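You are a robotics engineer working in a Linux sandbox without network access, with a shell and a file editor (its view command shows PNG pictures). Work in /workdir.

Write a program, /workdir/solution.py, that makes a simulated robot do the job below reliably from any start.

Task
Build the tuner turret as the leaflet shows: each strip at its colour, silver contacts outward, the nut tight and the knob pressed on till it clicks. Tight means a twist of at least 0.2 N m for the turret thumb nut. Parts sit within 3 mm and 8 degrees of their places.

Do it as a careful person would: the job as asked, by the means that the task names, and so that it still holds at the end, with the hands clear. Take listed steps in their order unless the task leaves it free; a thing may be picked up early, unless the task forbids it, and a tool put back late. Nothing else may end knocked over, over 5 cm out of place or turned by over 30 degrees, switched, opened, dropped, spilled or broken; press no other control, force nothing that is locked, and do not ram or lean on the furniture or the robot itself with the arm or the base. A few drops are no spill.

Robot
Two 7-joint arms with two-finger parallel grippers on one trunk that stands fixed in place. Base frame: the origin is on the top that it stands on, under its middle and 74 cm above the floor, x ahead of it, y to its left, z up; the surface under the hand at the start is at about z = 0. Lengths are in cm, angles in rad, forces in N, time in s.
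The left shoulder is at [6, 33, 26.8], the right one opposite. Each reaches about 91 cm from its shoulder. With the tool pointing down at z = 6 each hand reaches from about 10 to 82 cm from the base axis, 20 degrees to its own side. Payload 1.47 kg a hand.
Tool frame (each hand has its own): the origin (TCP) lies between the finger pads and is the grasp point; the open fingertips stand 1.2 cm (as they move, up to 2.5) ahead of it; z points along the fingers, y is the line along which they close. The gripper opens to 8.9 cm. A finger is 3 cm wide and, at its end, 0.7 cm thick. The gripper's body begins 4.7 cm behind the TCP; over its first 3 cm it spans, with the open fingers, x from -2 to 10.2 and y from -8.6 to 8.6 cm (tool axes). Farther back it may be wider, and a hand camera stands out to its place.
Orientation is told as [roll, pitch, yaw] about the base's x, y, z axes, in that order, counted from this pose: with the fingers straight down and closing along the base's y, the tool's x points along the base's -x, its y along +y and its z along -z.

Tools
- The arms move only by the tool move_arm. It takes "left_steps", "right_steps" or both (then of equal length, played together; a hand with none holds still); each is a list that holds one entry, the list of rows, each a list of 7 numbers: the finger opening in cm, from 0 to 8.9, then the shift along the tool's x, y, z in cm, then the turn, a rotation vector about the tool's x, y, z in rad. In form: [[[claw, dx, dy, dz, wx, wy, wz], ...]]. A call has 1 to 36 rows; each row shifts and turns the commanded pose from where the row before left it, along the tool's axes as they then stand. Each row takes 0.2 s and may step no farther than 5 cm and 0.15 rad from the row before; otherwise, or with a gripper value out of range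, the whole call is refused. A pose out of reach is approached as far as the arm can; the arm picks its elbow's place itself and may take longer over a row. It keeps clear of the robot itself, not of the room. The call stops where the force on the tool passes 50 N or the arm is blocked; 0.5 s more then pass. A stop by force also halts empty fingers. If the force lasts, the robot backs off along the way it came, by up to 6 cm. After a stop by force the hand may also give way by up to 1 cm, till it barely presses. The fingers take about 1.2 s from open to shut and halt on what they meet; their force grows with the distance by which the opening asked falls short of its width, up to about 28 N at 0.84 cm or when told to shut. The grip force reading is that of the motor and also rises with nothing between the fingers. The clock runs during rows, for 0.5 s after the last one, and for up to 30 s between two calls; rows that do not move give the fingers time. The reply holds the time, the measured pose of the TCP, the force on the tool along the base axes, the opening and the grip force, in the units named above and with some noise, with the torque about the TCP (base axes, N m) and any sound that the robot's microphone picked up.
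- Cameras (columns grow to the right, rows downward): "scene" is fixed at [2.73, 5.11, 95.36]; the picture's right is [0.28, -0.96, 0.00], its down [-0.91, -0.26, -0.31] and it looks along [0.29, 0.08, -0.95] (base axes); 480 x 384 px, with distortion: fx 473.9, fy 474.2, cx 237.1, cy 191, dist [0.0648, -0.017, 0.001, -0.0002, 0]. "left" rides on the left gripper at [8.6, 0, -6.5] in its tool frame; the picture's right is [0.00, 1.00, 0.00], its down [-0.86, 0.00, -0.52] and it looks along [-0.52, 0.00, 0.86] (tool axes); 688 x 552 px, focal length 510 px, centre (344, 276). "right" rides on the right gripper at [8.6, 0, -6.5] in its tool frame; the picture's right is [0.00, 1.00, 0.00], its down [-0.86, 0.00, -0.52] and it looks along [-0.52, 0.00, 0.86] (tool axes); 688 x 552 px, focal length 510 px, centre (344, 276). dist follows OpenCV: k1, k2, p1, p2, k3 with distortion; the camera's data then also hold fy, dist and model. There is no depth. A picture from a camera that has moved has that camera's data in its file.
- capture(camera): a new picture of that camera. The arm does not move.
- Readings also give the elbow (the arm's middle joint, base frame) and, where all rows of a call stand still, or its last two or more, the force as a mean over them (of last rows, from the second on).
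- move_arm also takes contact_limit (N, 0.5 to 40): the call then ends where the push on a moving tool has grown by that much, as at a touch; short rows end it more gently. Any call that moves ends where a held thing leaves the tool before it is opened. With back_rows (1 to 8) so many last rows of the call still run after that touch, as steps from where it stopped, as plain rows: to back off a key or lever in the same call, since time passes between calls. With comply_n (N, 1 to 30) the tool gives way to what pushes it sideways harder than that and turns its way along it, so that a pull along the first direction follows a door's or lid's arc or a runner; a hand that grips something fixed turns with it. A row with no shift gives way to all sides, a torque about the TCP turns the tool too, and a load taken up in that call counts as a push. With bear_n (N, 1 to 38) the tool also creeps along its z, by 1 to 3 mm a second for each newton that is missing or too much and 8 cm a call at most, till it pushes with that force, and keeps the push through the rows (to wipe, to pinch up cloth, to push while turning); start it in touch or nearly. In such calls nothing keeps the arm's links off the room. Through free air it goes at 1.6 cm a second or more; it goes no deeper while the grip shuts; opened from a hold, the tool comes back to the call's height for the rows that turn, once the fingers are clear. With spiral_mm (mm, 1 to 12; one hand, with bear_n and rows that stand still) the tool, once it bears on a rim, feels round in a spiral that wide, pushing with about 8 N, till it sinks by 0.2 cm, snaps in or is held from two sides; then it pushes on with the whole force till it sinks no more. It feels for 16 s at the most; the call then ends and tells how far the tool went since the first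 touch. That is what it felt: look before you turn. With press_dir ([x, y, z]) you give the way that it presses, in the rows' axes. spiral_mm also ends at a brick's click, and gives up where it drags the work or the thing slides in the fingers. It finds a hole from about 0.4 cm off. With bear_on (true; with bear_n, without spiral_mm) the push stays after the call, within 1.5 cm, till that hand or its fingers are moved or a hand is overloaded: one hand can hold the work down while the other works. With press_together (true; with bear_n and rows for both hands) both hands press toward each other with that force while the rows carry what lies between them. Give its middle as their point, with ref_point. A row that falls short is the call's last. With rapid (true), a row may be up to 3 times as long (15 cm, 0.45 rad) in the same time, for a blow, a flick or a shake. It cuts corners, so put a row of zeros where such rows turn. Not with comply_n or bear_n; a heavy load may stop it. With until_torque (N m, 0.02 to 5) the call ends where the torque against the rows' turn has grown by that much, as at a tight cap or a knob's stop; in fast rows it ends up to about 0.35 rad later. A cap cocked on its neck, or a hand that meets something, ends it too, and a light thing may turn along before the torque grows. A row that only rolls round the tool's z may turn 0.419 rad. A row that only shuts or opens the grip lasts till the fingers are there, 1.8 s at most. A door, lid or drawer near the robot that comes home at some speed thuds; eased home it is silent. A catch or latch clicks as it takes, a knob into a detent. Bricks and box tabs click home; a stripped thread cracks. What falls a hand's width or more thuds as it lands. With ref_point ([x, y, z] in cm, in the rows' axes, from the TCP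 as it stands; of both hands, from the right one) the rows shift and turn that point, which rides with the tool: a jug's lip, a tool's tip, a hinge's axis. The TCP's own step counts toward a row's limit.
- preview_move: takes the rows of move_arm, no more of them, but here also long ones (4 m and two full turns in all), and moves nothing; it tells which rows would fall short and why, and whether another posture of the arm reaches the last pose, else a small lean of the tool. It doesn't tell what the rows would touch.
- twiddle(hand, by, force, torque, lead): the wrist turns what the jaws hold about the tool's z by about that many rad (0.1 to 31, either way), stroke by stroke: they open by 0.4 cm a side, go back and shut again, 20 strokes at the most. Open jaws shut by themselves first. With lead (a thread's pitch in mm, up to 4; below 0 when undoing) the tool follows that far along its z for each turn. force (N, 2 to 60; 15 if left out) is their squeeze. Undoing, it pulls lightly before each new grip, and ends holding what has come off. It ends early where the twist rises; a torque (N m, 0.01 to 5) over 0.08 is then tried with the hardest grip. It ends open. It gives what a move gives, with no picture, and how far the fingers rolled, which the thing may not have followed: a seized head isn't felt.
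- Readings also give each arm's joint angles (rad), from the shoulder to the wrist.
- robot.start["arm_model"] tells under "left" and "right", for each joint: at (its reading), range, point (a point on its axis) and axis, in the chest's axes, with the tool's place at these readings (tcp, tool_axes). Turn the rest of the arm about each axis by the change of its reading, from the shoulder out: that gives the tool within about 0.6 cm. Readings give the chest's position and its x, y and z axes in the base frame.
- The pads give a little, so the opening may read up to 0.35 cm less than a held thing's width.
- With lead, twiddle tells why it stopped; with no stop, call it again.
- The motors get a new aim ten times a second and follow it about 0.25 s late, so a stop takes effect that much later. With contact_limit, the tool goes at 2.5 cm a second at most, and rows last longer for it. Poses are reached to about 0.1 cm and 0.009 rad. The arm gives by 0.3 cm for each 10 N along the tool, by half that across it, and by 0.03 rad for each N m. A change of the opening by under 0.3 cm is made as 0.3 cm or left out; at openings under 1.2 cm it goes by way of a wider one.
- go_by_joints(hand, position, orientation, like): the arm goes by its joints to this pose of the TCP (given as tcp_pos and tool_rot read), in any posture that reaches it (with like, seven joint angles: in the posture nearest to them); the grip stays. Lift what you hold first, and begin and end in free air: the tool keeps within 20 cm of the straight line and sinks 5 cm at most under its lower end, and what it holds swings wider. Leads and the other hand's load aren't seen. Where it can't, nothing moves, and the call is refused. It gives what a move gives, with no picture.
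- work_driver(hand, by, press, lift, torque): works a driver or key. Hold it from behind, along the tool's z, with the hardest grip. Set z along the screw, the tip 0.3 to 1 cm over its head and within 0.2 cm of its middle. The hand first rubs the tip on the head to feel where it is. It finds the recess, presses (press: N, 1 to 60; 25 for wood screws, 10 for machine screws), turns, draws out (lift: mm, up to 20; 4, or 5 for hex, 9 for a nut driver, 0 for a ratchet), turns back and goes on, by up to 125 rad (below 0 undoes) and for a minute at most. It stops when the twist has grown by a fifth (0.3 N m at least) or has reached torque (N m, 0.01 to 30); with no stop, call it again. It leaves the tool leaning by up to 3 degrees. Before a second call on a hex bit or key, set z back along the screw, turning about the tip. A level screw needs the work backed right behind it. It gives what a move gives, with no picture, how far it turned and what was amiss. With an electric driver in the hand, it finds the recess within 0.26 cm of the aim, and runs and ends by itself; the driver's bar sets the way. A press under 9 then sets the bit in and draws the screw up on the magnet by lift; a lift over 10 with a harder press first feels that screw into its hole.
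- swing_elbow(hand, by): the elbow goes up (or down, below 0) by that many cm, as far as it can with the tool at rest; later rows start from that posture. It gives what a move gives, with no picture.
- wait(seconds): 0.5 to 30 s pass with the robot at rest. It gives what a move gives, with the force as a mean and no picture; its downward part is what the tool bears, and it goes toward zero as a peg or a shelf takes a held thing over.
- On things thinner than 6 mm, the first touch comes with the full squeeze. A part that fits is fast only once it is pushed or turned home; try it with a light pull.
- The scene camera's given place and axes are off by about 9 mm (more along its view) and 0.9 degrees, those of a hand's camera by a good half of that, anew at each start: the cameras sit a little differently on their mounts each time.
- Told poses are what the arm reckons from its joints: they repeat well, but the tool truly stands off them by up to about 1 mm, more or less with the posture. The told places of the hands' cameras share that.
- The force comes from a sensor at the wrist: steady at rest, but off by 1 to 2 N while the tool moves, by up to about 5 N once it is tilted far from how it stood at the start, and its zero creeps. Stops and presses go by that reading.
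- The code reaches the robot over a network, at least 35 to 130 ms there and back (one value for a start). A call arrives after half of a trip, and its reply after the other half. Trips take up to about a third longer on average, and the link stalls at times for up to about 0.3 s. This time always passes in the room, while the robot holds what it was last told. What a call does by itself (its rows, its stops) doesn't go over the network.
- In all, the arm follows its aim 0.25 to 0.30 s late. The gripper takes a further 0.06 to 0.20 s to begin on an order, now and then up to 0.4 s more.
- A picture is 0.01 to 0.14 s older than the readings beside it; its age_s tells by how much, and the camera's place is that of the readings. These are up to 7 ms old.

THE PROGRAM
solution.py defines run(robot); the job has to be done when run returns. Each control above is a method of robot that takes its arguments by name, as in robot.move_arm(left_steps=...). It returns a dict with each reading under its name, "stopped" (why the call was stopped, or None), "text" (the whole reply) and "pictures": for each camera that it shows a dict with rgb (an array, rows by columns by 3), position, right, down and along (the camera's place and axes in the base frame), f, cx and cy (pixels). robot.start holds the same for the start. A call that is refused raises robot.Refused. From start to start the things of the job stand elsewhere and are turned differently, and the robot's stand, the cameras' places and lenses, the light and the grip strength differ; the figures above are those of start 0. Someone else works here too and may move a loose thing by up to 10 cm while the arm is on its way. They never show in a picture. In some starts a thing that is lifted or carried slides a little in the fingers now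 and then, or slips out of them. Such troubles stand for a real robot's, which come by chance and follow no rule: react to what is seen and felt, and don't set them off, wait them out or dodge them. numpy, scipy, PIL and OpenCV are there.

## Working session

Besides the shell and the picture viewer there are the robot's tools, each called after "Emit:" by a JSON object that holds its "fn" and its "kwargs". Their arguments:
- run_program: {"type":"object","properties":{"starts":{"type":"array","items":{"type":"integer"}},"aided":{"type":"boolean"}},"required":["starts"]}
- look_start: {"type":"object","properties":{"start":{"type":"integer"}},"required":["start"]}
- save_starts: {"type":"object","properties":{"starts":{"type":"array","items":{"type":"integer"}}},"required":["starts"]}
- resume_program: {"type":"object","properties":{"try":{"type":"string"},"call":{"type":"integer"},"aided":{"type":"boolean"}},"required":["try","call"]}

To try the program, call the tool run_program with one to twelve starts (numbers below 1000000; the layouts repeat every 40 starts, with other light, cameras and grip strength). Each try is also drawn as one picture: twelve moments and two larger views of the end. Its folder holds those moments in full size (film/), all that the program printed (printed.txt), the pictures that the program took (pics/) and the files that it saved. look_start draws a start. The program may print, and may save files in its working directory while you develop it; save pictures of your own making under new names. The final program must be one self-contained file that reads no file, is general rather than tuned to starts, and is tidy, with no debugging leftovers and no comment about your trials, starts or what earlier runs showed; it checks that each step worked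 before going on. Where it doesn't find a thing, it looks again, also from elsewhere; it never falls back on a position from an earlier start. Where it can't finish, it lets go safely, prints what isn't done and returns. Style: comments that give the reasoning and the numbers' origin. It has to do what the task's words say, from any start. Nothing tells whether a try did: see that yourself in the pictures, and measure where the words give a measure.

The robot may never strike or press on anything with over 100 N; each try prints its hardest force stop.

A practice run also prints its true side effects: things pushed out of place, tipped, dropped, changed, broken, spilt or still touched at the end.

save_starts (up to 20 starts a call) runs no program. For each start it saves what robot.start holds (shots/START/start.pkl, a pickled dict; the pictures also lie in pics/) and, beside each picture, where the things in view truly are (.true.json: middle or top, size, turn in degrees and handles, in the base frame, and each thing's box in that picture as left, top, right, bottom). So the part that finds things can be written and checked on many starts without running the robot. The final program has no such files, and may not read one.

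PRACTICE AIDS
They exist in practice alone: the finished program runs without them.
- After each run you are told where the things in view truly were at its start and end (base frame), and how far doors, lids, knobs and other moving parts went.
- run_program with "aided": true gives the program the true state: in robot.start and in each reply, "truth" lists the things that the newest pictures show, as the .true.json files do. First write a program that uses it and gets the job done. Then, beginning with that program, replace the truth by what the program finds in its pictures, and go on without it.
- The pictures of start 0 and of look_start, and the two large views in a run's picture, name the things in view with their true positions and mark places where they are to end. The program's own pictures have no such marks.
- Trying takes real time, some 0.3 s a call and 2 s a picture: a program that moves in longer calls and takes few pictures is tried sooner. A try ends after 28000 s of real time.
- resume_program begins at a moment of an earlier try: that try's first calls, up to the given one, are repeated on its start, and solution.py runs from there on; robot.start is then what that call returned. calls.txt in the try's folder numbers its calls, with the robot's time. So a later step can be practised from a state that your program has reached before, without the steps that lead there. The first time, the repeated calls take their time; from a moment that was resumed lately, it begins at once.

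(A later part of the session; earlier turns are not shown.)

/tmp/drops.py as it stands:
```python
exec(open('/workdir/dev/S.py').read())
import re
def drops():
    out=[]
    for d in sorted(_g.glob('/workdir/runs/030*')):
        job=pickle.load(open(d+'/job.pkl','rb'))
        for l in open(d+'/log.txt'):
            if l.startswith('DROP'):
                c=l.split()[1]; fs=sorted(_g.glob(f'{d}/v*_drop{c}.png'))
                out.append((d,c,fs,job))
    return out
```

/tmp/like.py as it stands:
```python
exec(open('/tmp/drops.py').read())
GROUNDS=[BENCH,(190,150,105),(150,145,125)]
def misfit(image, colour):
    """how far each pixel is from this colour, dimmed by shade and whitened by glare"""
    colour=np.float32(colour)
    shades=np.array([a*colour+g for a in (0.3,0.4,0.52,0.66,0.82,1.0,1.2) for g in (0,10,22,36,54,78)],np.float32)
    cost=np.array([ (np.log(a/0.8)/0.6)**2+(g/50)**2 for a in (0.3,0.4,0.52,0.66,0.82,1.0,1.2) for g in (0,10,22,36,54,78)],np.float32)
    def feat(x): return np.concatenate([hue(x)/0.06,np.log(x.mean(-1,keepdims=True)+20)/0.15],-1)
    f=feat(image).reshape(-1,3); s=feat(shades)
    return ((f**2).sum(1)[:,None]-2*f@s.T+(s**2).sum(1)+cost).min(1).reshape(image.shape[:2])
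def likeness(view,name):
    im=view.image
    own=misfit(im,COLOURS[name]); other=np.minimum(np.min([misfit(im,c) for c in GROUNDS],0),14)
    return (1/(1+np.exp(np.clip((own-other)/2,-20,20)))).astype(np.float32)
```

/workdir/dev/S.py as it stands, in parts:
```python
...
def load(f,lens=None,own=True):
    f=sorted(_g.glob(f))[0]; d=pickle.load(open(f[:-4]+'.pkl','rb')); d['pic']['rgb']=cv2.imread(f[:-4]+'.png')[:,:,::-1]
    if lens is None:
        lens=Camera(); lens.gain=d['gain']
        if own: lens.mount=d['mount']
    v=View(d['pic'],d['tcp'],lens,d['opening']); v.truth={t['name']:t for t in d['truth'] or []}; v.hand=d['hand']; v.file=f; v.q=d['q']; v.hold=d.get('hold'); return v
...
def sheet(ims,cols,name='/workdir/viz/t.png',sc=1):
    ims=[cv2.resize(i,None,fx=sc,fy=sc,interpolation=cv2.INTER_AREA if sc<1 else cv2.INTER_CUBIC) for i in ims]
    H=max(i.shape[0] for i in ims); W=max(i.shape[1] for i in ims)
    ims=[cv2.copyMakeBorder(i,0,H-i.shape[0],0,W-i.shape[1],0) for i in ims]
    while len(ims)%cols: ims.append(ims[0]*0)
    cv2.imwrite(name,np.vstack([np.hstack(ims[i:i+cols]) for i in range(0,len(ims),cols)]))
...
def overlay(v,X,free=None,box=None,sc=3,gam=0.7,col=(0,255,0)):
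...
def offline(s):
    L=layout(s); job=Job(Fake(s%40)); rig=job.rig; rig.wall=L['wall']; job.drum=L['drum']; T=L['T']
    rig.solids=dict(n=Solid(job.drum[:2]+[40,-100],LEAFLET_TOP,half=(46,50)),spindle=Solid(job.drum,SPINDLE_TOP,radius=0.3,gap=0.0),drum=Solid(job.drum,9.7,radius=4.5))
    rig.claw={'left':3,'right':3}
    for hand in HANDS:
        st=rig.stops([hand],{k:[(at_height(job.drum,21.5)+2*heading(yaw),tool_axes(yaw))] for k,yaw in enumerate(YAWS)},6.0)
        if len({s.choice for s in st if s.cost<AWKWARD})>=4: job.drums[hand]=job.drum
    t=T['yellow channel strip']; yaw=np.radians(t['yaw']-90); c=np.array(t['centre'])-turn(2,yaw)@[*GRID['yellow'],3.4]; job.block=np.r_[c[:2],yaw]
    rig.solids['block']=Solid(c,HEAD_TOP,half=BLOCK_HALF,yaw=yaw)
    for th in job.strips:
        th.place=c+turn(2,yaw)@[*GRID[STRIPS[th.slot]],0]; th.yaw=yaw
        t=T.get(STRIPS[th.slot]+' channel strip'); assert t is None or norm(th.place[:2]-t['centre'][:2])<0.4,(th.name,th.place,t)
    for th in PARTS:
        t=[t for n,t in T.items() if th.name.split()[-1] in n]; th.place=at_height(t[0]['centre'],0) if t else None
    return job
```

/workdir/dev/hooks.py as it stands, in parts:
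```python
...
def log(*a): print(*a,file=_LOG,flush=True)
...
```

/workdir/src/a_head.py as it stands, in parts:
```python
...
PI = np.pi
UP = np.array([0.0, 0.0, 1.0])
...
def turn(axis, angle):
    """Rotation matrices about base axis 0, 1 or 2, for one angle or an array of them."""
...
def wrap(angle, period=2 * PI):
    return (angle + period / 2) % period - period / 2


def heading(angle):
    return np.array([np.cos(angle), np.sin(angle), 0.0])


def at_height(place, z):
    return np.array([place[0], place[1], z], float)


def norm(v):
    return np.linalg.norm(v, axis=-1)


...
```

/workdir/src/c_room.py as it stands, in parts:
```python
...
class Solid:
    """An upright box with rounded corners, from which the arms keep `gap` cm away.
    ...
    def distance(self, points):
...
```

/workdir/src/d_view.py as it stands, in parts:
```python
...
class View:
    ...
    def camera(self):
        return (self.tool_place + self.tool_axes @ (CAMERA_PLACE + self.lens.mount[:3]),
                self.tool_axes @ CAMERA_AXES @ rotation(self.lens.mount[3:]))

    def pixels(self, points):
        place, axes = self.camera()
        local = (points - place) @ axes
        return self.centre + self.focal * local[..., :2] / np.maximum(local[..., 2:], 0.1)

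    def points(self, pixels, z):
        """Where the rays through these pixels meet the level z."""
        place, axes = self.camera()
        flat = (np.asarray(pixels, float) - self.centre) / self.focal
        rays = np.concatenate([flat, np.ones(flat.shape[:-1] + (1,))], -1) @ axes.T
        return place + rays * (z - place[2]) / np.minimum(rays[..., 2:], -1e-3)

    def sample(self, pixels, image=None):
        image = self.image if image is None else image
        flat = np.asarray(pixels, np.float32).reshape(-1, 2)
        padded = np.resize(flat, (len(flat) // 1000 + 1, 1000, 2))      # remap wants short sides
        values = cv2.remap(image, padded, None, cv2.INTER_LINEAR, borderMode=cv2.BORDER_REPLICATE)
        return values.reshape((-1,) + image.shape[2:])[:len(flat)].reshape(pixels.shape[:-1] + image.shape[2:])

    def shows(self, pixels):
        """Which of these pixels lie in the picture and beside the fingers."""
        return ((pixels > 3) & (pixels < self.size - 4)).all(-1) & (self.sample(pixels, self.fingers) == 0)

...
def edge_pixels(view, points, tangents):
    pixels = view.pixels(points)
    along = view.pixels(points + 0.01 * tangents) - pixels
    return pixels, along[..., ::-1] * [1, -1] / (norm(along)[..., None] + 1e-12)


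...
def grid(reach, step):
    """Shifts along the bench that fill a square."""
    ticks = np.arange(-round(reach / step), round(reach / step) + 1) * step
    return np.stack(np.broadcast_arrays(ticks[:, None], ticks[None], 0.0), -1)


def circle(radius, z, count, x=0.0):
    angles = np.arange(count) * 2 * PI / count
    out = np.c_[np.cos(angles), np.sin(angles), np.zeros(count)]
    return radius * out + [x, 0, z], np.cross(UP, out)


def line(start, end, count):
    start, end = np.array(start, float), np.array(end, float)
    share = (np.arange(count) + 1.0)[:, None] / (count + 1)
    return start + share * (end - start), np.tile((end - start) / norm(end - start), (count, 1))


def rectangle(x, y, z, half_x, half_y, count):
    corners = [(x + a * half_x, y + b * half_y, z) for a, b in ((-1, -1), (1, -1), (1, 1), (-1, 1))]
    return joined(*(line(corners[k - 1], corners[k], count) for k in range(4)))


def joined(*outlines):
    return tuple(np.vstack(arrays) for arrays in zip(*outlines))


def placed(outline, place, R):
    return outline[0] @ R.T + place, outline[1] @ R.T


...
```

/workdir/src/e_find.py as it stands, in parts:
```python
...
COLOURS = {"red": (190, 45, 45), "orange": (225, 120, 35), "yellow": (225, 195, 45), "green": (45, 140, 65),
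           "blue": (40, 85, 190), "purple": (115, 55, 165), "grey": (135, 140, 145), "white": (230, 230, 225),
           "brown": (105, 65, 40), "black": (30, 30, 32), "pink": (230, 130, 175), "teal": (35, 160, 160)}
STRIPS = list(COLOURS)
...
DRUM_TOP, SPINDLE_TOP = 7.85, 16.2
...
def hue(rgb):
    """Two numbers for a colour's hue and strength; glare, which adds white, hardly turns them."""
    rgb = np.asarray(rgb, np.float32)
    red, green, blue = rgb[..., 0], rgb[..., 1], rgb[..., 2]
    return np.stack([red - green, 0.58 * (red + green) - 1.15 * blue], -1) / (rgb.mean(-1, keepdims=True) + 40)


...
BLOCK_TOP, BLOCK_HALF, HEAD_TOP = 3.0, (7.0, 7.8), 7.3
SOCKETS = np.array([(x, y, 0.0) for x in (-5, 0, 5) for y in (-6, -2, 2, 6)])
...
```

View /workdir/viz/t.png

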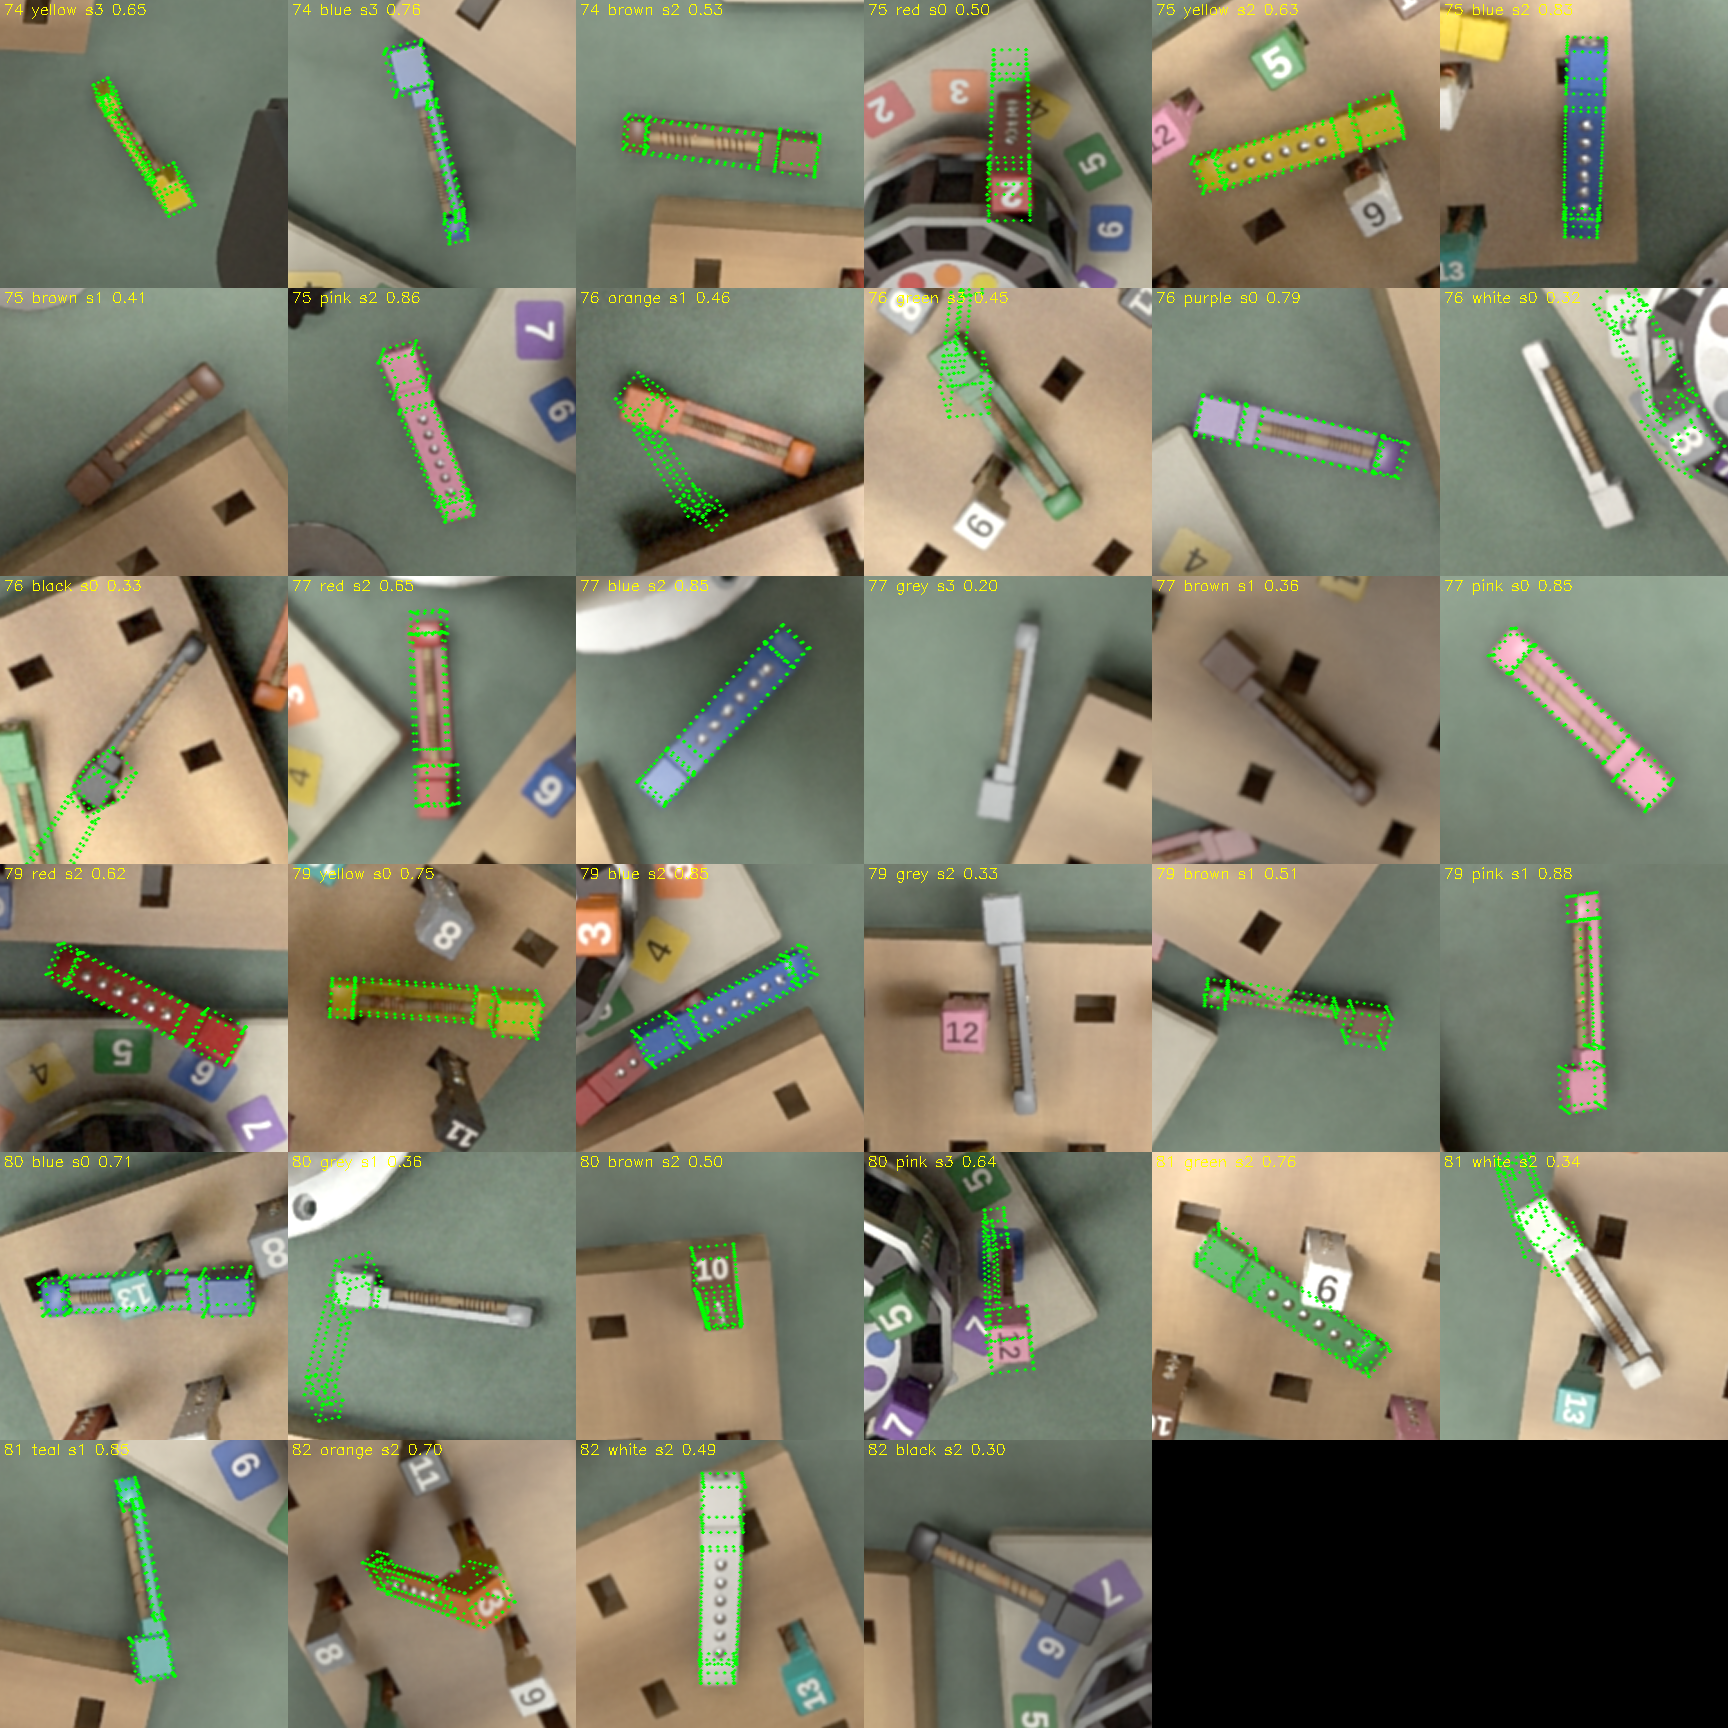

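```bash
cd /workdir && cat > /tmp/est.py <<'EOF'
exec(open('/tmp/like.py').read())
from scipy.ndimage import maximum_filter
# (low corner, high corner, share of own colour) about the strip's middle
STRIP_BOXES=np.array([(-0.6,-0.6,2.0, 0.6,0.6,3.4, 1),(-0.1,-0.6,1.4,0.6,0.6,2.0,1),(0.3,-0.6,-2.6,0.6,0.6,1.4,1),(-0.1,-0.57,-3.38,0.55,0.57,-2.6,1),
   (-0.05,-0.21,-2.6,0.3,0.21,1.4,0)])
CLOUD=np.random.default_rng(0).uniform(-1,1,(500,3))*[1.15,1.15,3.9]
def box_edges(low,high):
    corners=[np.where(c,high,low) for c in product((0,1),repeat=3)]
    return joined(*(line(a,b,int(norm(b-a)/0.4)) for a in corners for b in corners if (b>a).sum()==1 and (b>=a).all()))
EDG=joined(*(box_edges(b[:3],b[3:6]) for b in STRIP_BOXES[:4]),*(line((0.1,y,-2.6),(0.1,y,1.4),12) for y in(-0.22,0.22)),*(line((-0.12,0,-2.6),(-0.12,0,1.4),12),)[:0],
   *(placed(circle(0.12,0,4),[0.66,0,z],turn(1,PI/2)) for z in CONTACTS)) if (CONTACTS:=np.linspace(-2.25,0.65,6)) is not None else 0
def cast(points,sight,shrink=0.0):
    ends=(STRIP_BOXES[:,:6].reshape(-1,2,3)+[[shrink],[-shrink]]-points[:,None,None])/(sight+1e-9)
    enter,leave=ends.min(2).max(-1),ends.max(2).min(-1)
    return np.where(enter<leave,enter,99)
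def axes_of(p,side): return turn(2,p[...,3])@turn(1,p[...,4])@turn(2,side*PI/2)
W=[1.0]
def scores(views,maps,poses,side,edge=0,parts=False):
    mean=poses.mean(0); RT=axes_of(poses,side).swapaxes(1,2); pts=CLOUD@RT+poses[:,None,:3]; tot=0; et=0
    for v,L in zip(views,maps):
        sight=(mean[:3]-v.camera()[0])@axes_of(mean,side); enter=cast(CLOUD,sight)
        want=STRIP_BOXES[enter.argmin(1),6]*(enter.min(1)<99); want=(want-want.mean())/want.var()/len(want)
        tot=tot+v.sample(v.pixels(pts),L)@want
        if edge:
            free=cast(EDG[0],sight,0.04).min(1)>0
            px,n=edge_pixels(v,EDG[0][free]@RT+poses[:,None,:3],EDG[1][free]@RT)
            slope=norm(v.sample(px+n)-v.sample(px-n)); et=et+(v.shows(px)*slope/(slope+15)).mean(1)
    if parts: return tot[0]/len(views),et[0]/len(views)
    return (tot+edge*et)/len(views)
DIRS=np.array([np.sin(t)*heading(y)+np.cos(t)*UP for t in np.radians([0,12,24,36,48,60,70,80,90,102,114]) for y in np.linspace(0,2*PI,int(60*np.sin(t))+1,endpoint=False)])
def coarse(views,maps,near,solids):
    cells=grid(16,0.3)[:,:,None]+at_height(near,0)+np.arange(0.3,9.6,0.3)[:,None]*UP
    def ridge(v,L,r):
        cm=v.focal/norm(v.camera()[0]-at_height(near,2))
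        return np.sqrt(np.maximum(cv2.GaussianBlur(L,(0,0),r*cm)-cv2.GaussianBlur(L,(0,0),1.2*cm),0))
    blobs,bars=([ridge(v,L,r) for v,L in zip(views,maps)] for r in (0.4,0.2))
    def value(P,Bs): return np.mean([v.sample(v.pixels(P),B) for v,B in zip(views,Bs)],0)
    V=value(cells,blobs); peak=(V==maximum_filter(V,3))&(V>0.15)
    P=cells[peak][np.argsort(-V[peak])[:60]]
    heads=(P[:,None]+np.array([-0.4,0,0.4])[:,None]*UP).reshape(-1,3)
    pts=heads[:,None,None]-DIRS[:,None]*np.linspace(0,5.6,10)[:,None]
    depth=np.minimum(pts[...,2],np.min([s.distance(pts) for s in solids],0))
    s=(value(pts,bars)*(depth>0.1)).mean(-1)
    mids=heads[:,None]-2.7*DIRS; out=[]
    for _ in range(5):
        i,j=np.unravel_index(s.argmax(),s.shape)
        if s[i,j]<=0: break
        out.append((s[i,j],mids[i,j],DIRS[j])); s[norm(mids-mids[i,j])<1.2]=0
    return out
def estimate(views,name,near,solids,first=None):
    maps=[likeness(v,name)*(v.fingers==0) for v in views]
    for L in maps: L[[0,-1]]=0; L[:,[0,-1]]=0
    rng=np.random.default_rng(0); tries=[]
    C=first or coarse(views,maps,near,solids)
    for s,mid,along in C:
        for u in (along,-along):
            for side in range(4): tries.append([0,side,np.r_[mid,np.arctan2(u[1],u[0]),np.arccos(u[2])]])
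    for spread,count,edge in ((0.35,40,0),(0.25,24,0),(0.18,16,0),(0.14,10,1),(0.1,8,1.5),(0.07,6,2),(0.05,4,2),(0.03,4,2)):
        tries=tries[:count]
        for t in tries:
            poses=t[2]+spread*rng.normal(size=(120,5))*[1,1,1.5,0.3/max(abs(np.sin(t[2][4])),0.15),0.4]
            s=scores(views,maps,poses,t[1],edge); t[2]=poses[np.argsort(-s)[:6]].mean(0); t[0]=scores(views,maps,t[2][None],t[1],edge)[0]
        tries.sort(key=lambda t:-t[0])
    return tries,C,scores(views,maps,tries[0][2][None],tries[0][1],1,True)
def wire(p,side): return EDG[0]@axes_of(p,side).T+p[:3]
def solids_of(job):
    b,d=job['block'],job['drum']
    return [Solid(b,BLOCK_TOP,half=BLOCK_HALF,yaw=b[2]),Solid(d,DRUM_TOP,radius=4.3),Solid(d,1.35,half=(6.8,6.8),yaw=d[2])]
EOF
sed -i 's/^EDG=joined/CONTACTS=np.linspace(-2.25,0.65,6)\nEDG=joined/; s/ if (CONTACTS:=.*$//' /tmp/est.py
cat > /tmp/a.py <<'EOF'
exec(open('/tmp/est.py').read())
import time
ims=[]
SIDE=dict(zip("74yellow 74blue 74brown 75yellow 75blue 75brown 75pink 76orange 76green 76purple 76white 76black 77red 77blue 77grey 77brown 77pink 79red 79yellow 79blue 79grey 79brown 79pink 80blue 80grey 80brown 81green 81white 81teal 82orange 82white 82black".split(),"f f 0 2 2 0 2 0 0 0 f f 0 2 f f 0 2 0 2 f f f 0 f 2 2 0 f 2 2 0".split()))
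for d,c,fs,job in drops():
    vs=[load(f) for f in fs]
    t=[v.truth.get(c+' channel strip') for v in vs]; t=[x for x in t if x][-1]
    if abs(t['centre'][2]-3.9)<0.1: continue
    l=[l for l in open(d+'/log.txt') if l.startswith('DROP '+c)][0]; near=np.array(re.findall(r'\[(.*?)\]',l)[0].split(),float)
    t0=time.time(); T,C,parts=estimate(vs,c,near,solids_of(job))
    if not T: print(d[-2:],c,'none'); continue
    s,side,p=T[0]; other=[x[0] for x in T if x[1]!=side or abs(wrap(x[2][3]-p[3]))>0.5]
    print(d[-2:],c,f"coarse {[round(float(norm(x[1]-t['centre'])),1) for x in C]} score {s:.2f} ({parts[0]:.2f} {parts[1]:.2f}) next {other[0] if other else 0:.2f} side {side}/{SIDE.get(d[-2:]+c)} err",p[:3]-t['centre'],f"tilt {np.degrees(p[4]):.0f}/{t['tilt']}  {time.time()-t0:.1f}s")
    best=max(vs,key=lambda v: v.shows(v.pixels(np.array(t['centre'])+grid(3,1).reshape(-1,3))).mean()-0.001*norm(v.camera()[0][:2]-t['centre'][:2]))
    px=best.pixels(np.array([t['centre']]))[0]
    im=overlay(best,wire(p,side),box=(px[0],px[1],80),sc=1.8)
    cv2.putText(im,f"{d[-2:]} {c} s{side} {s:.2f}",(3,14),0,0.5,(0,255,255),1); ims.append(im)
sheet(ims,6)
EOF
python /tmp/a.py 2>&1 | sed 's/np.float64//g'
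```

```text
74 yellow coarse [0.3, 1.5, 4.8, 3.3, 1.5] score 1.92 (0.61 0.65) next 1.63 side 3/f err [ 0.06 -0.27  0.24] tilt 92/90  3.2s
74 blue coarse [0.5, 2.3, 3.2, 4.3, 3.0] score 2.02 (0.74 0.64) next 1.59 side 3/f err [-0.08 -0.07  0.02] tilt 90/90  3.1s
74 brown coarse [0.4, 18.4, 18.0, 17.9, 1.5] score 1.73 (0.48 0.62) next 1.73 side 0/0 err [-0.03  0.04  0.07] tilt 91/90  3.1s
75 red coarse [18.0, 1.3, 2.1, 1.3, 5.6] score 1.45 (0.44 0.50) next 1.40 side 3/None err [-0.57  0.61  0.35] tilt 21/0  3.3s
75 yellow coarse [0.1, 1.4, 2.5, 2.9, 2.0] score 1.93 (0.57 0.68) next 1.77 side 2/2 err [ 0.04 -0.06  0.  ] tilt 86/86  3.0s
75 blue coarse [0.2, 1.1, 2.7, 2.9, 1.5] score 2.25 (0.78 0.74) next 2.06 side 2/2 err [ 0.12  0.02 -0.1 ] tilt 85/85  3.2s
75 brown coarse [0.2, 13.1, 11.3, 9.4, 13.0] score 1.47 (0.36 0.55) next 1.42 side 0/0 err [-0.07  0.15  0.1 ] tilt 89/90  3.2s
75 pink coarse [0.5, 2.1, 2.5, 2.4, 3.7] score 2.31 (0.84 0.73) next 2.07 side 2/2 err [ 0.07  0.09 -0.12] tilt 87/86  3.1s
76 orange coarse [0.3, 1.2, 1.3, 3.1, 3.1] score 1.89 (0.54 0.67) next 1.87 side 0/0 err [0.04 0.03 0.04] tilt 92/90  3.1s
76 green coarse [2.3, 4.3, 0.5, 3.4, 2.5] score 1.80 (0.47 0.66) next 1.69 side 0/0 err [0.18 0.02 0.1 ] tilt 91/90  3.4s
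76 purple coarse [0.6, 3.8, 2.9, 3.6, 2.9] score 2.13 (0.79 0.67) next 1.84 side 0/0 err [0.2  0.07 0.1 ] tilt 90/90  3.2s
76 white coarse [0.6, 1.8, 12.4, 11.4, 5.0] score 1.94 (0.44 0.75) next 1.59 side 3/f err [-0.09  0.05  0.05] tilt 89/90  3.2s
76 black coarse [3.9, 3.1, 3.6, 2.5, 4.4] score 1.28 (0.27 0.51) next 1.26 side 1/f err [ 1.28 -3.1   2.29] tilt 159/90  3.1s
77 red coarse [0.6, 1.1, 2.7, 3.9, 2.1] score 1.81 (0.64 0.58) next 1.63 side 0/0 err [ 0.1  -0.07 -0.01] tilt 89/90  3.4s
77 blue coarse [0.6, 2.2, 3.6, 2.8, 2.9] score 2.04 (0.81 0.61) next 2.01 side 2/2 err [-0.15 -0.17  0.01] tilt 80/86  3.4s
77 grey coarse [22.1, 20.7, 21.9, 20.2, 17.2] score 1.04 (0.24 0.40) next 1.00 side 1/f err [  5.61 -20.6    1.83] tilt 118/90  3.3s
77 brown coarse [7.8, 10.6, 9.5, 0.2, 8.2] score 1.46 (0.38 0.54) next 1.25 side 2/f err [-1.54 -8.01 -3.56] tilt 84/90  3.1s
77 pink coarse [0.4, 2.8, 3.5, 1.8, 3.6] score 2.36 (0.86 0.75) next 2.03 side 0/0 err [0.   0.06 0.  ] tilt 89/90  3.0s
79 red coarse [0.2, 2.8, 2.3, 4.5, 15.6] score 1.65 (0.58 0.54) next 1.62 side 2/2 err [ 0.14  0.09 -0.33] tilt 70/70  3.1s
79 yellow coarse [0.6, 16.0, 3.6, 1.0, 3.2] score 2.11 (0.75 0.68) next 1.79 side 0/0 err [-0.05 -0.02 -0.02] tilt 90/90  3.1s
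79 blue coarse [0.6, 0.8, 3.7, 3.1, 2.0] score 2.16 (0.82 0.67) next 2.03 side 2/2 err [ 0.03 -0.1  -0.01] tilt 76/75  3.0s
79 grey coarse [16.2, 18.7, 19.5, 14.5, 18.4] score 1.27 (0.32 0.47) next 1.24 side 2/f err [-16.75   8.39  -2.99] tilt 107/90  2.9s
79 brown coarse [0.5, 7.5, 8.7, 9.9, 8.4] score 1.65 (0.50 0.58) next 1.41 side 1/f err [-0.01 -0.13  0.11] tilt 92/90  3.1s
79 pink coarse [0.6, 1.9, 2.9, 3.7, 3.8] score 2.37 (0.87 0.75) next 1.83 side 1/f err [-0.2  -0.13 -0.01] tilt 89/90  3.0s
80 blue coarse [0.3, 3.6, 3.1, 1.2, 3.2] score 2.11 (0.71 0.70) next 1.78 side 0/0 err [-0.05 -0.02  0.03] tilt 91/90  3.3s
80 grey coarse [5.6, 5.0, 0.8, 6.5, 8.8] score 1.70 (0.40 0.65) next 1.41 side 1/f err [-0.1  -0.13  0.1 ] tilt 92/90  3.6s
80 brown coarse [0.8, 1.0, 13.3, 2.1, 12.5] score 1.71 (0.44 0.64) next 1.70 side 2/2 err [-0.03  0.06 -0.35] tilt 33/35  3.5s
80 pink coarse [0.7, 11.2, 1.3, 1.0, 2.1] score 1.75 (0.64 0.56) next 1.69 side 1/None err [ 0.16 -0.08 -0.  ] tilt 5/0  3.2s
81 green coarse [0.6, 3.3, 1.4, 3.7, 2.6] score 2.18 (0.72 0.73) next 1.87 side 2/2 err [ 0.26 -0.02 -0.15] tilt 85/86  3.7s
81 white coarse [13.0, 16.5, 2.2, 12.8, 15.6] score 1.28 (0.29 0.49) next 1.26 side 0/0 err [-0.88  1.21  1.82] tilt 149/90  3.4s
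81 teal coarse [0.5, 1.7, 2.8, 3.9, 2.8] score 2.27 (0.83 0.72) next 1.83 side 1/f err [ 0.24  0.04 -0.12] tilt 62/63  3.2s
82 orange coarse [0.6, 1.4, 1.5, 16.5, 1.7] score 1.84 (0.64 0.60) next 1.53 side 2/2 err [ 0.06  0.03 -0.03] tilt 32/31  3.3s
82 white coarse [0.8, 14.7, 15.4, 12.9, 16.8] score 1.96 (0.49 0.74) next 1.72 side 2/2 err [-0.02 -0.09 -0.03] tilt 85/86  3.1s
82 black coarse [4.2, 7.7, 6.5, 12.8, 0.8] score 1.67 (0.42 0.63) next 1.39 side 0/0 err [0.05 0.09 0.05] tilt 89/90  3.3s
```

```bash
cd /workdir && cat > /tmp/b.py <<'EOF'
exec(open('/tmp/est.py').read())
import time,os
data=[]
for d,c,fs,job in drops():
    if c not in('grey','white','black','brown','green','red','orange'): continue
    vs=[load(f) for f in fs]
    t=[v.truth.get(c+' channel strip') for v in vs]; t=[x for x in t if x][-1]
    if abs(t['centre'][2]-3.9)<0.1: continue
    l=[l for l in open(d+'/log.txt') if l.startswith('DROP '+c)][0]; near=np.array(re.findall(r'\[(.*?)\]',l)[0].split(),float)
    maps=[likeness(v,c)*(v.fingers==0) for v in vs]
    for L in maps: L[[0,-1]]=0; L[:,[0,-1]]=0
    data.append((d[-2:]+c,vs,maps,near,solids_of(job),np.array(t['centre'])))
def coarse(views,maps,near,solids,dil,pw,comb,npk=80):
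    cells=grid(16,0.3)[:,:,None]+at_height(near,0)+np.arange(0.3,9.6,0.3)[:,None]*UP
    def ridge(v,L,r,d):
        cm=v.focal/norm(v.camera()[0]-at_height(near,2)); A=cv2.GaussianBlur(L,(0,0),r*cm)
        if d: n=2*int(d*cm)+1; A=cv2.dilate(A,cv2.getStructuringElement(cv2.MORPH_ELLIPSE,(n,n)))
        n=2*int((0.9+d+r)*cm)+1
        return cv2.morphologyEx(A,cv2.MORPH_TOPHAT,np.ones((n,n)))**pw
    blobs=[ridge(v,L,0.3,0) for v,L in zip(views,maps)]; bars=[ridge(v,L,0.1,dil) for v,L in zip(views,maps)]
    def value(P,Bs):
        a=np.array([v.sample(v.pixels(P),B) for v,B in zip(views,Bs)]); return a.mean(0)*(1-comb)+comb*a.min(0)
    V=value(cells,blobs); peak=(V==maximum_filter(V,3))&(V>0.1)
    P=cells[peak][np.argsort(-V[peak])]; P=P[np.min([s.distance(P) for s in solids],0)>0][:npk]
    heads=(P[:,None]+np.array([-0.4,0,0.4])[:,None]*UP).reshape(-1,3)
    pts=heads[:,None,None]-DIRS[:,None]*np.linspace(0,5.6,10)[:,None]
    depth=np.minimum(pts[...,2],np.min([s.distance(pts) for s in solids],0))
    s=(value(pts,bars)*(depth>0.1)).mean(-1)
    mids=heads[:,None]-2.7*DIRS; out=[]
    for _ in range(15):
        i,j=np.unravel_index(s.argmax(),s.shape)
        if s[i,j]<=0: break
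        out.append((s[i,j],mids[i,j],DIRS[j])); s[norm(mids-mids[i,j])<1.2]=0
    return out
print([d[0] for d in data])
for dil,pw,comb in ((0,0.5,0),(0.3,0.5,0),(0.3,0.5,0.5),(0.3,1,0.5),(0.2,0.5,0.5),(0.2,0.5,0.8)):
    r=[]
    for name,vs,maps,near,sol,cen in data:
        C=coarse(vs,maps,near,sol,dil,pw,comb); r.append(next((k for k,x in enumerate(C) if norm(x[1]-cen)<1.0),'-'))
    print(dil,pw,comb,r,flush=True)
EOF
time python /tmp/b.py
```

```text
['74brown', '75red', '75brown', '76orange', '76green', '76white', '76black', '77red', '77grey', '77brown', '79red', '79grey', '79brown', '80grey', '80brown', '81green', '81white', '82orange', '82white', '82black']
0 0.5 0 [0, 6, 3, 0, 0, 0, 1, 0, 10, '-', 0, 5, 0, 0, 0, 0, 2, 0, 0, 0]
0.3 0.5 0 [1, 1, 11, 0, 0, 0, 0, 0, 9, '-', 0, 9, 0, 0, 0, 0, 0, 0, 0, 2]
0.3 0.5 0.5 [0, 0, 12, 0, 0, 0, 0, 0, 10, '-', 0, 10, 0, 0, 0, 0, 0, 0, 0, 2]
0.3 1 0.5 [0, 1, '-', 0, 1, 0, 0, 0, 8, '-', 0, 9, 0, 0, 0, 0, 0, 0, 0, 4]
0.2 0.5 0.5 [0, 0, 11, 0, 0, 0, 0, 0, 6, '-', 0, 8, 0, 0, 0, 0, 0, 0, 0, 3]
0.2 0.5 0.8 [0, 0, '-', 0, 0, 0, 0, 0, 8, '-', 0, 7, 0, 0, 0, 0, 0, 0, 0, 0]
real	1m36.614s
user	1m52.822s
sys	0m9.569s
```

```bash
cd /workdir && cat > /tmp/b.py <<'EOF'
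exec(open('/tmp/est.py').read())
from collections import defaultdict
S=defaultdict(list)
for d in sorted(_g.glob('/workdir/runs/030*')):
    job=pickle.load(open(d+'/job.pkl','rb')); b=job['block']; R=turn(2,b[2]); cen=at_height(b,0)
    for f in sorted(_g.glob(d+'/v*_block.png'))+sorted(_g.glob(d+'/v*_dropred.png'))+sorted(_g.glob(d+'/v*_droporange.png')):
        v=load(f)
        def add(k,P):
            px=v.pixels(P); ok=v.shows(px)
            if ok.mean()>0.8: S[k].append(np.median(v.sample(px[ok]),0))
        for k,c in enumerate(STRIPS):
            if k>1 or 'block' in f: add(c,(SOCKETS[job['sockets'][k]]+rectangle(0,0,HEAD_TOP,0.45,0.45,7)[0])@R.T+cen)
        for s in SOCKETS[::3]: add('wood',(s+rectangle(0,0,3,1.6,1.5,7)[0])@R.T+cen)
        for ax in (0,1):
            for sg in(1,-1):
                p=np.zeros(3); p[ax]=sg*BLOCK_HALF[ax]; p[2]=1.5; e=(v.camera()[0]-cen)@R-p
                if sg*e[ax]/e[2]>0.15: add('side',(p+np.linspace(-5,5,20)[:,None]*np.eye(3)[1-ax])@R.T+cen)
        dr=job['drum']; add('base',np.array([(x,y,1.35) for x in(-5.8,5.8) for y in(-5.8,5.8)])@turn(2,dr[2]).T+at_height(dr,0))
for k,a in S.items():
    a=np.array(a); h=hue(a); ang=np.degrees(np.arctan2(h[:,1],h[:,0])); ref=hue(COLOURS.get(k,(190,150,105)))
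    o=np.argsort(norm(h))
    print(f"{k:7s} n{len(a):3d} med",np.median(a,0).round(),'pure',a[o[-len(o)//5:]].mean(0).round(),'glare',a[o[:len(o)//8+1]].mean(0).round(),'ang',np.percentile(ang,[10,50,90]).round(),'ref',np.degrees(np.arctan2(ref[1],ref[0])).round(),'sat',np.percentile(norm(h),[10,50,90]),norm(ref).round(2),'lum',np.percentile(a.mean(1),[5,50,95]).round(),'hue',np.median(h,0))
EOF
time python /tmp/b.py
```

```text
red     n 16 med [168.  64.  57.] pure [183.  60.  53.] glare [166.  87.  75.] ang [33. 33. 35.] ref 30.0 sat [0.79 0.92 1.06] 1.26 lum [ 82.  96. 118.] hue [0.76 0.52]
orange  n 16 med [202. 101.  50.] pure [209. 102.  42.] glare [217. 113.  72.] ang [49. 50. 51.] ref 57.0 sat [0.88 1.02 1.08] 1.15 lum [101. 117. 157.] hue [0.64 0.78]
yellow  n 38 med [183. 148.  38.] pure [187. 141.  30.] glare [197. 166.  84.] ang [72. 77. 78.] ref 81.0 sat [0.68 0.93 1.03] 1.0 lum [ 77. 121. 171.] hue [0.21 0.9 ]
green   n 39 med [ 74. 116.  71.] pure [ 65. 124.  66.] glare [ 95. 116.  88.] ang [135. 148. 151.] ref 161.0 sat [0.27 0.4  0.54] 0.81 lum [ 57.  88. 137.] hue [-0.35  0.24]
blue    n 40 med [ 64.  85. 138.] pure [ 61.  92. 165.] glare [100. 114. 132.] ang [-112. -106. -100.] ref -107.0 sat [0.25 0.54 0.71] 1.05 lum [ 69.  96. 158.] hue [-0.15 -0.52]
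purple  n 34 med [ 91.  62. 113.] pure [ 95.  57. 126.] glare [132. 111. 148.] ang [-63. -55. -50.] ref -57.0 sat [0.25 0.42 0.5 ] 0.72 lum [ 56.  89. 144.] hue [ 0.25 -0.34]
grey    n 35 med [112. 112. 111.] pure [119. 111. 100.] glare [128. 129. 129.] ang [-148.   85.  162.] ref -125.0 sat [0.01 0.02 0.06] 0.05 lum [ 78. 111. 176.] hue [-0.    0.01]
white   n 39 med [202. 194. 177.] pure [170. 158. 141.] glare [246. 243. 234.] ang [67. 72. 81.] ref 90.0 sat [0.06 0.08 0.13] 0.03 lum [117. 192. 256.] hue [0.03 0.08]
brown   n 35 med [108.  84.  69.] pure [104.  75.  54.] glare [107. 102.  90.] ang [50. 52. 62.] ref 53.0 sat [0.19 0.32 0.43] 0.6 lum [ 54.  88. 123.] hue [0.19 0.25]
black   n 34 med [52. 50. 43.] pure [83. 71. 58.] glare [63. 61. 59.] ang [ 57.  64. 104.] ref -90.0 sat [0.07 0.11 0.19] 0.03 lum [ 30.  48. 106.] hue [0.04 0.1 ]
pink    n 36 med [192. 115. 134.] pure [198. 117. 137.] glare [217. 155. 168.] ang [16. 17. 22.] ref 4.0 sat [0.34 0.41 0.45] 0.46 lum [ 94. 147. 206.] hue [0.38 0.12]
teal    n 37 med [ 76. 127. 119.] pure [ 71. 148. 140.] glare [ 87. 119. 108.] ang [-165. -159. -156.] ref -150.0 sat [0.27 0.39 0.51] 0.91 lum [ 76. 106. 161.] hue [-0.37 -0.14]
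wood    n148 med [134. 105.  72.] pure [150. 114.  76.] glare [122. 101.  79.] ang [58. 61. 64.] ref 62.0 sat [0.32 0.41 0.48] 0.46 lum [ 68. 104. 151.] hue [0.2  0.36]
side    n 27 med [50. 42. 26.] pure [73. 56. 34.] glare [41. 39. 27.] ang [64. 67. 74.] ref 62.0 sat [0.26 0.37 0.41] 0.46 lum [21. 40. 67.] hue [0.14 0.34]
base    n  8 med [156. 149. 131.] pure [153. 146. 125.] glare [146. 140. 124.] ang [75. 77. 79.] ref 62.0 sat [0.14 0.16 0.17] 0.46 lum [128. 145. 186.] hue [0.04 0.16]
real	0m1.168s
user	0m1.235s
sys	0m0.064s
```

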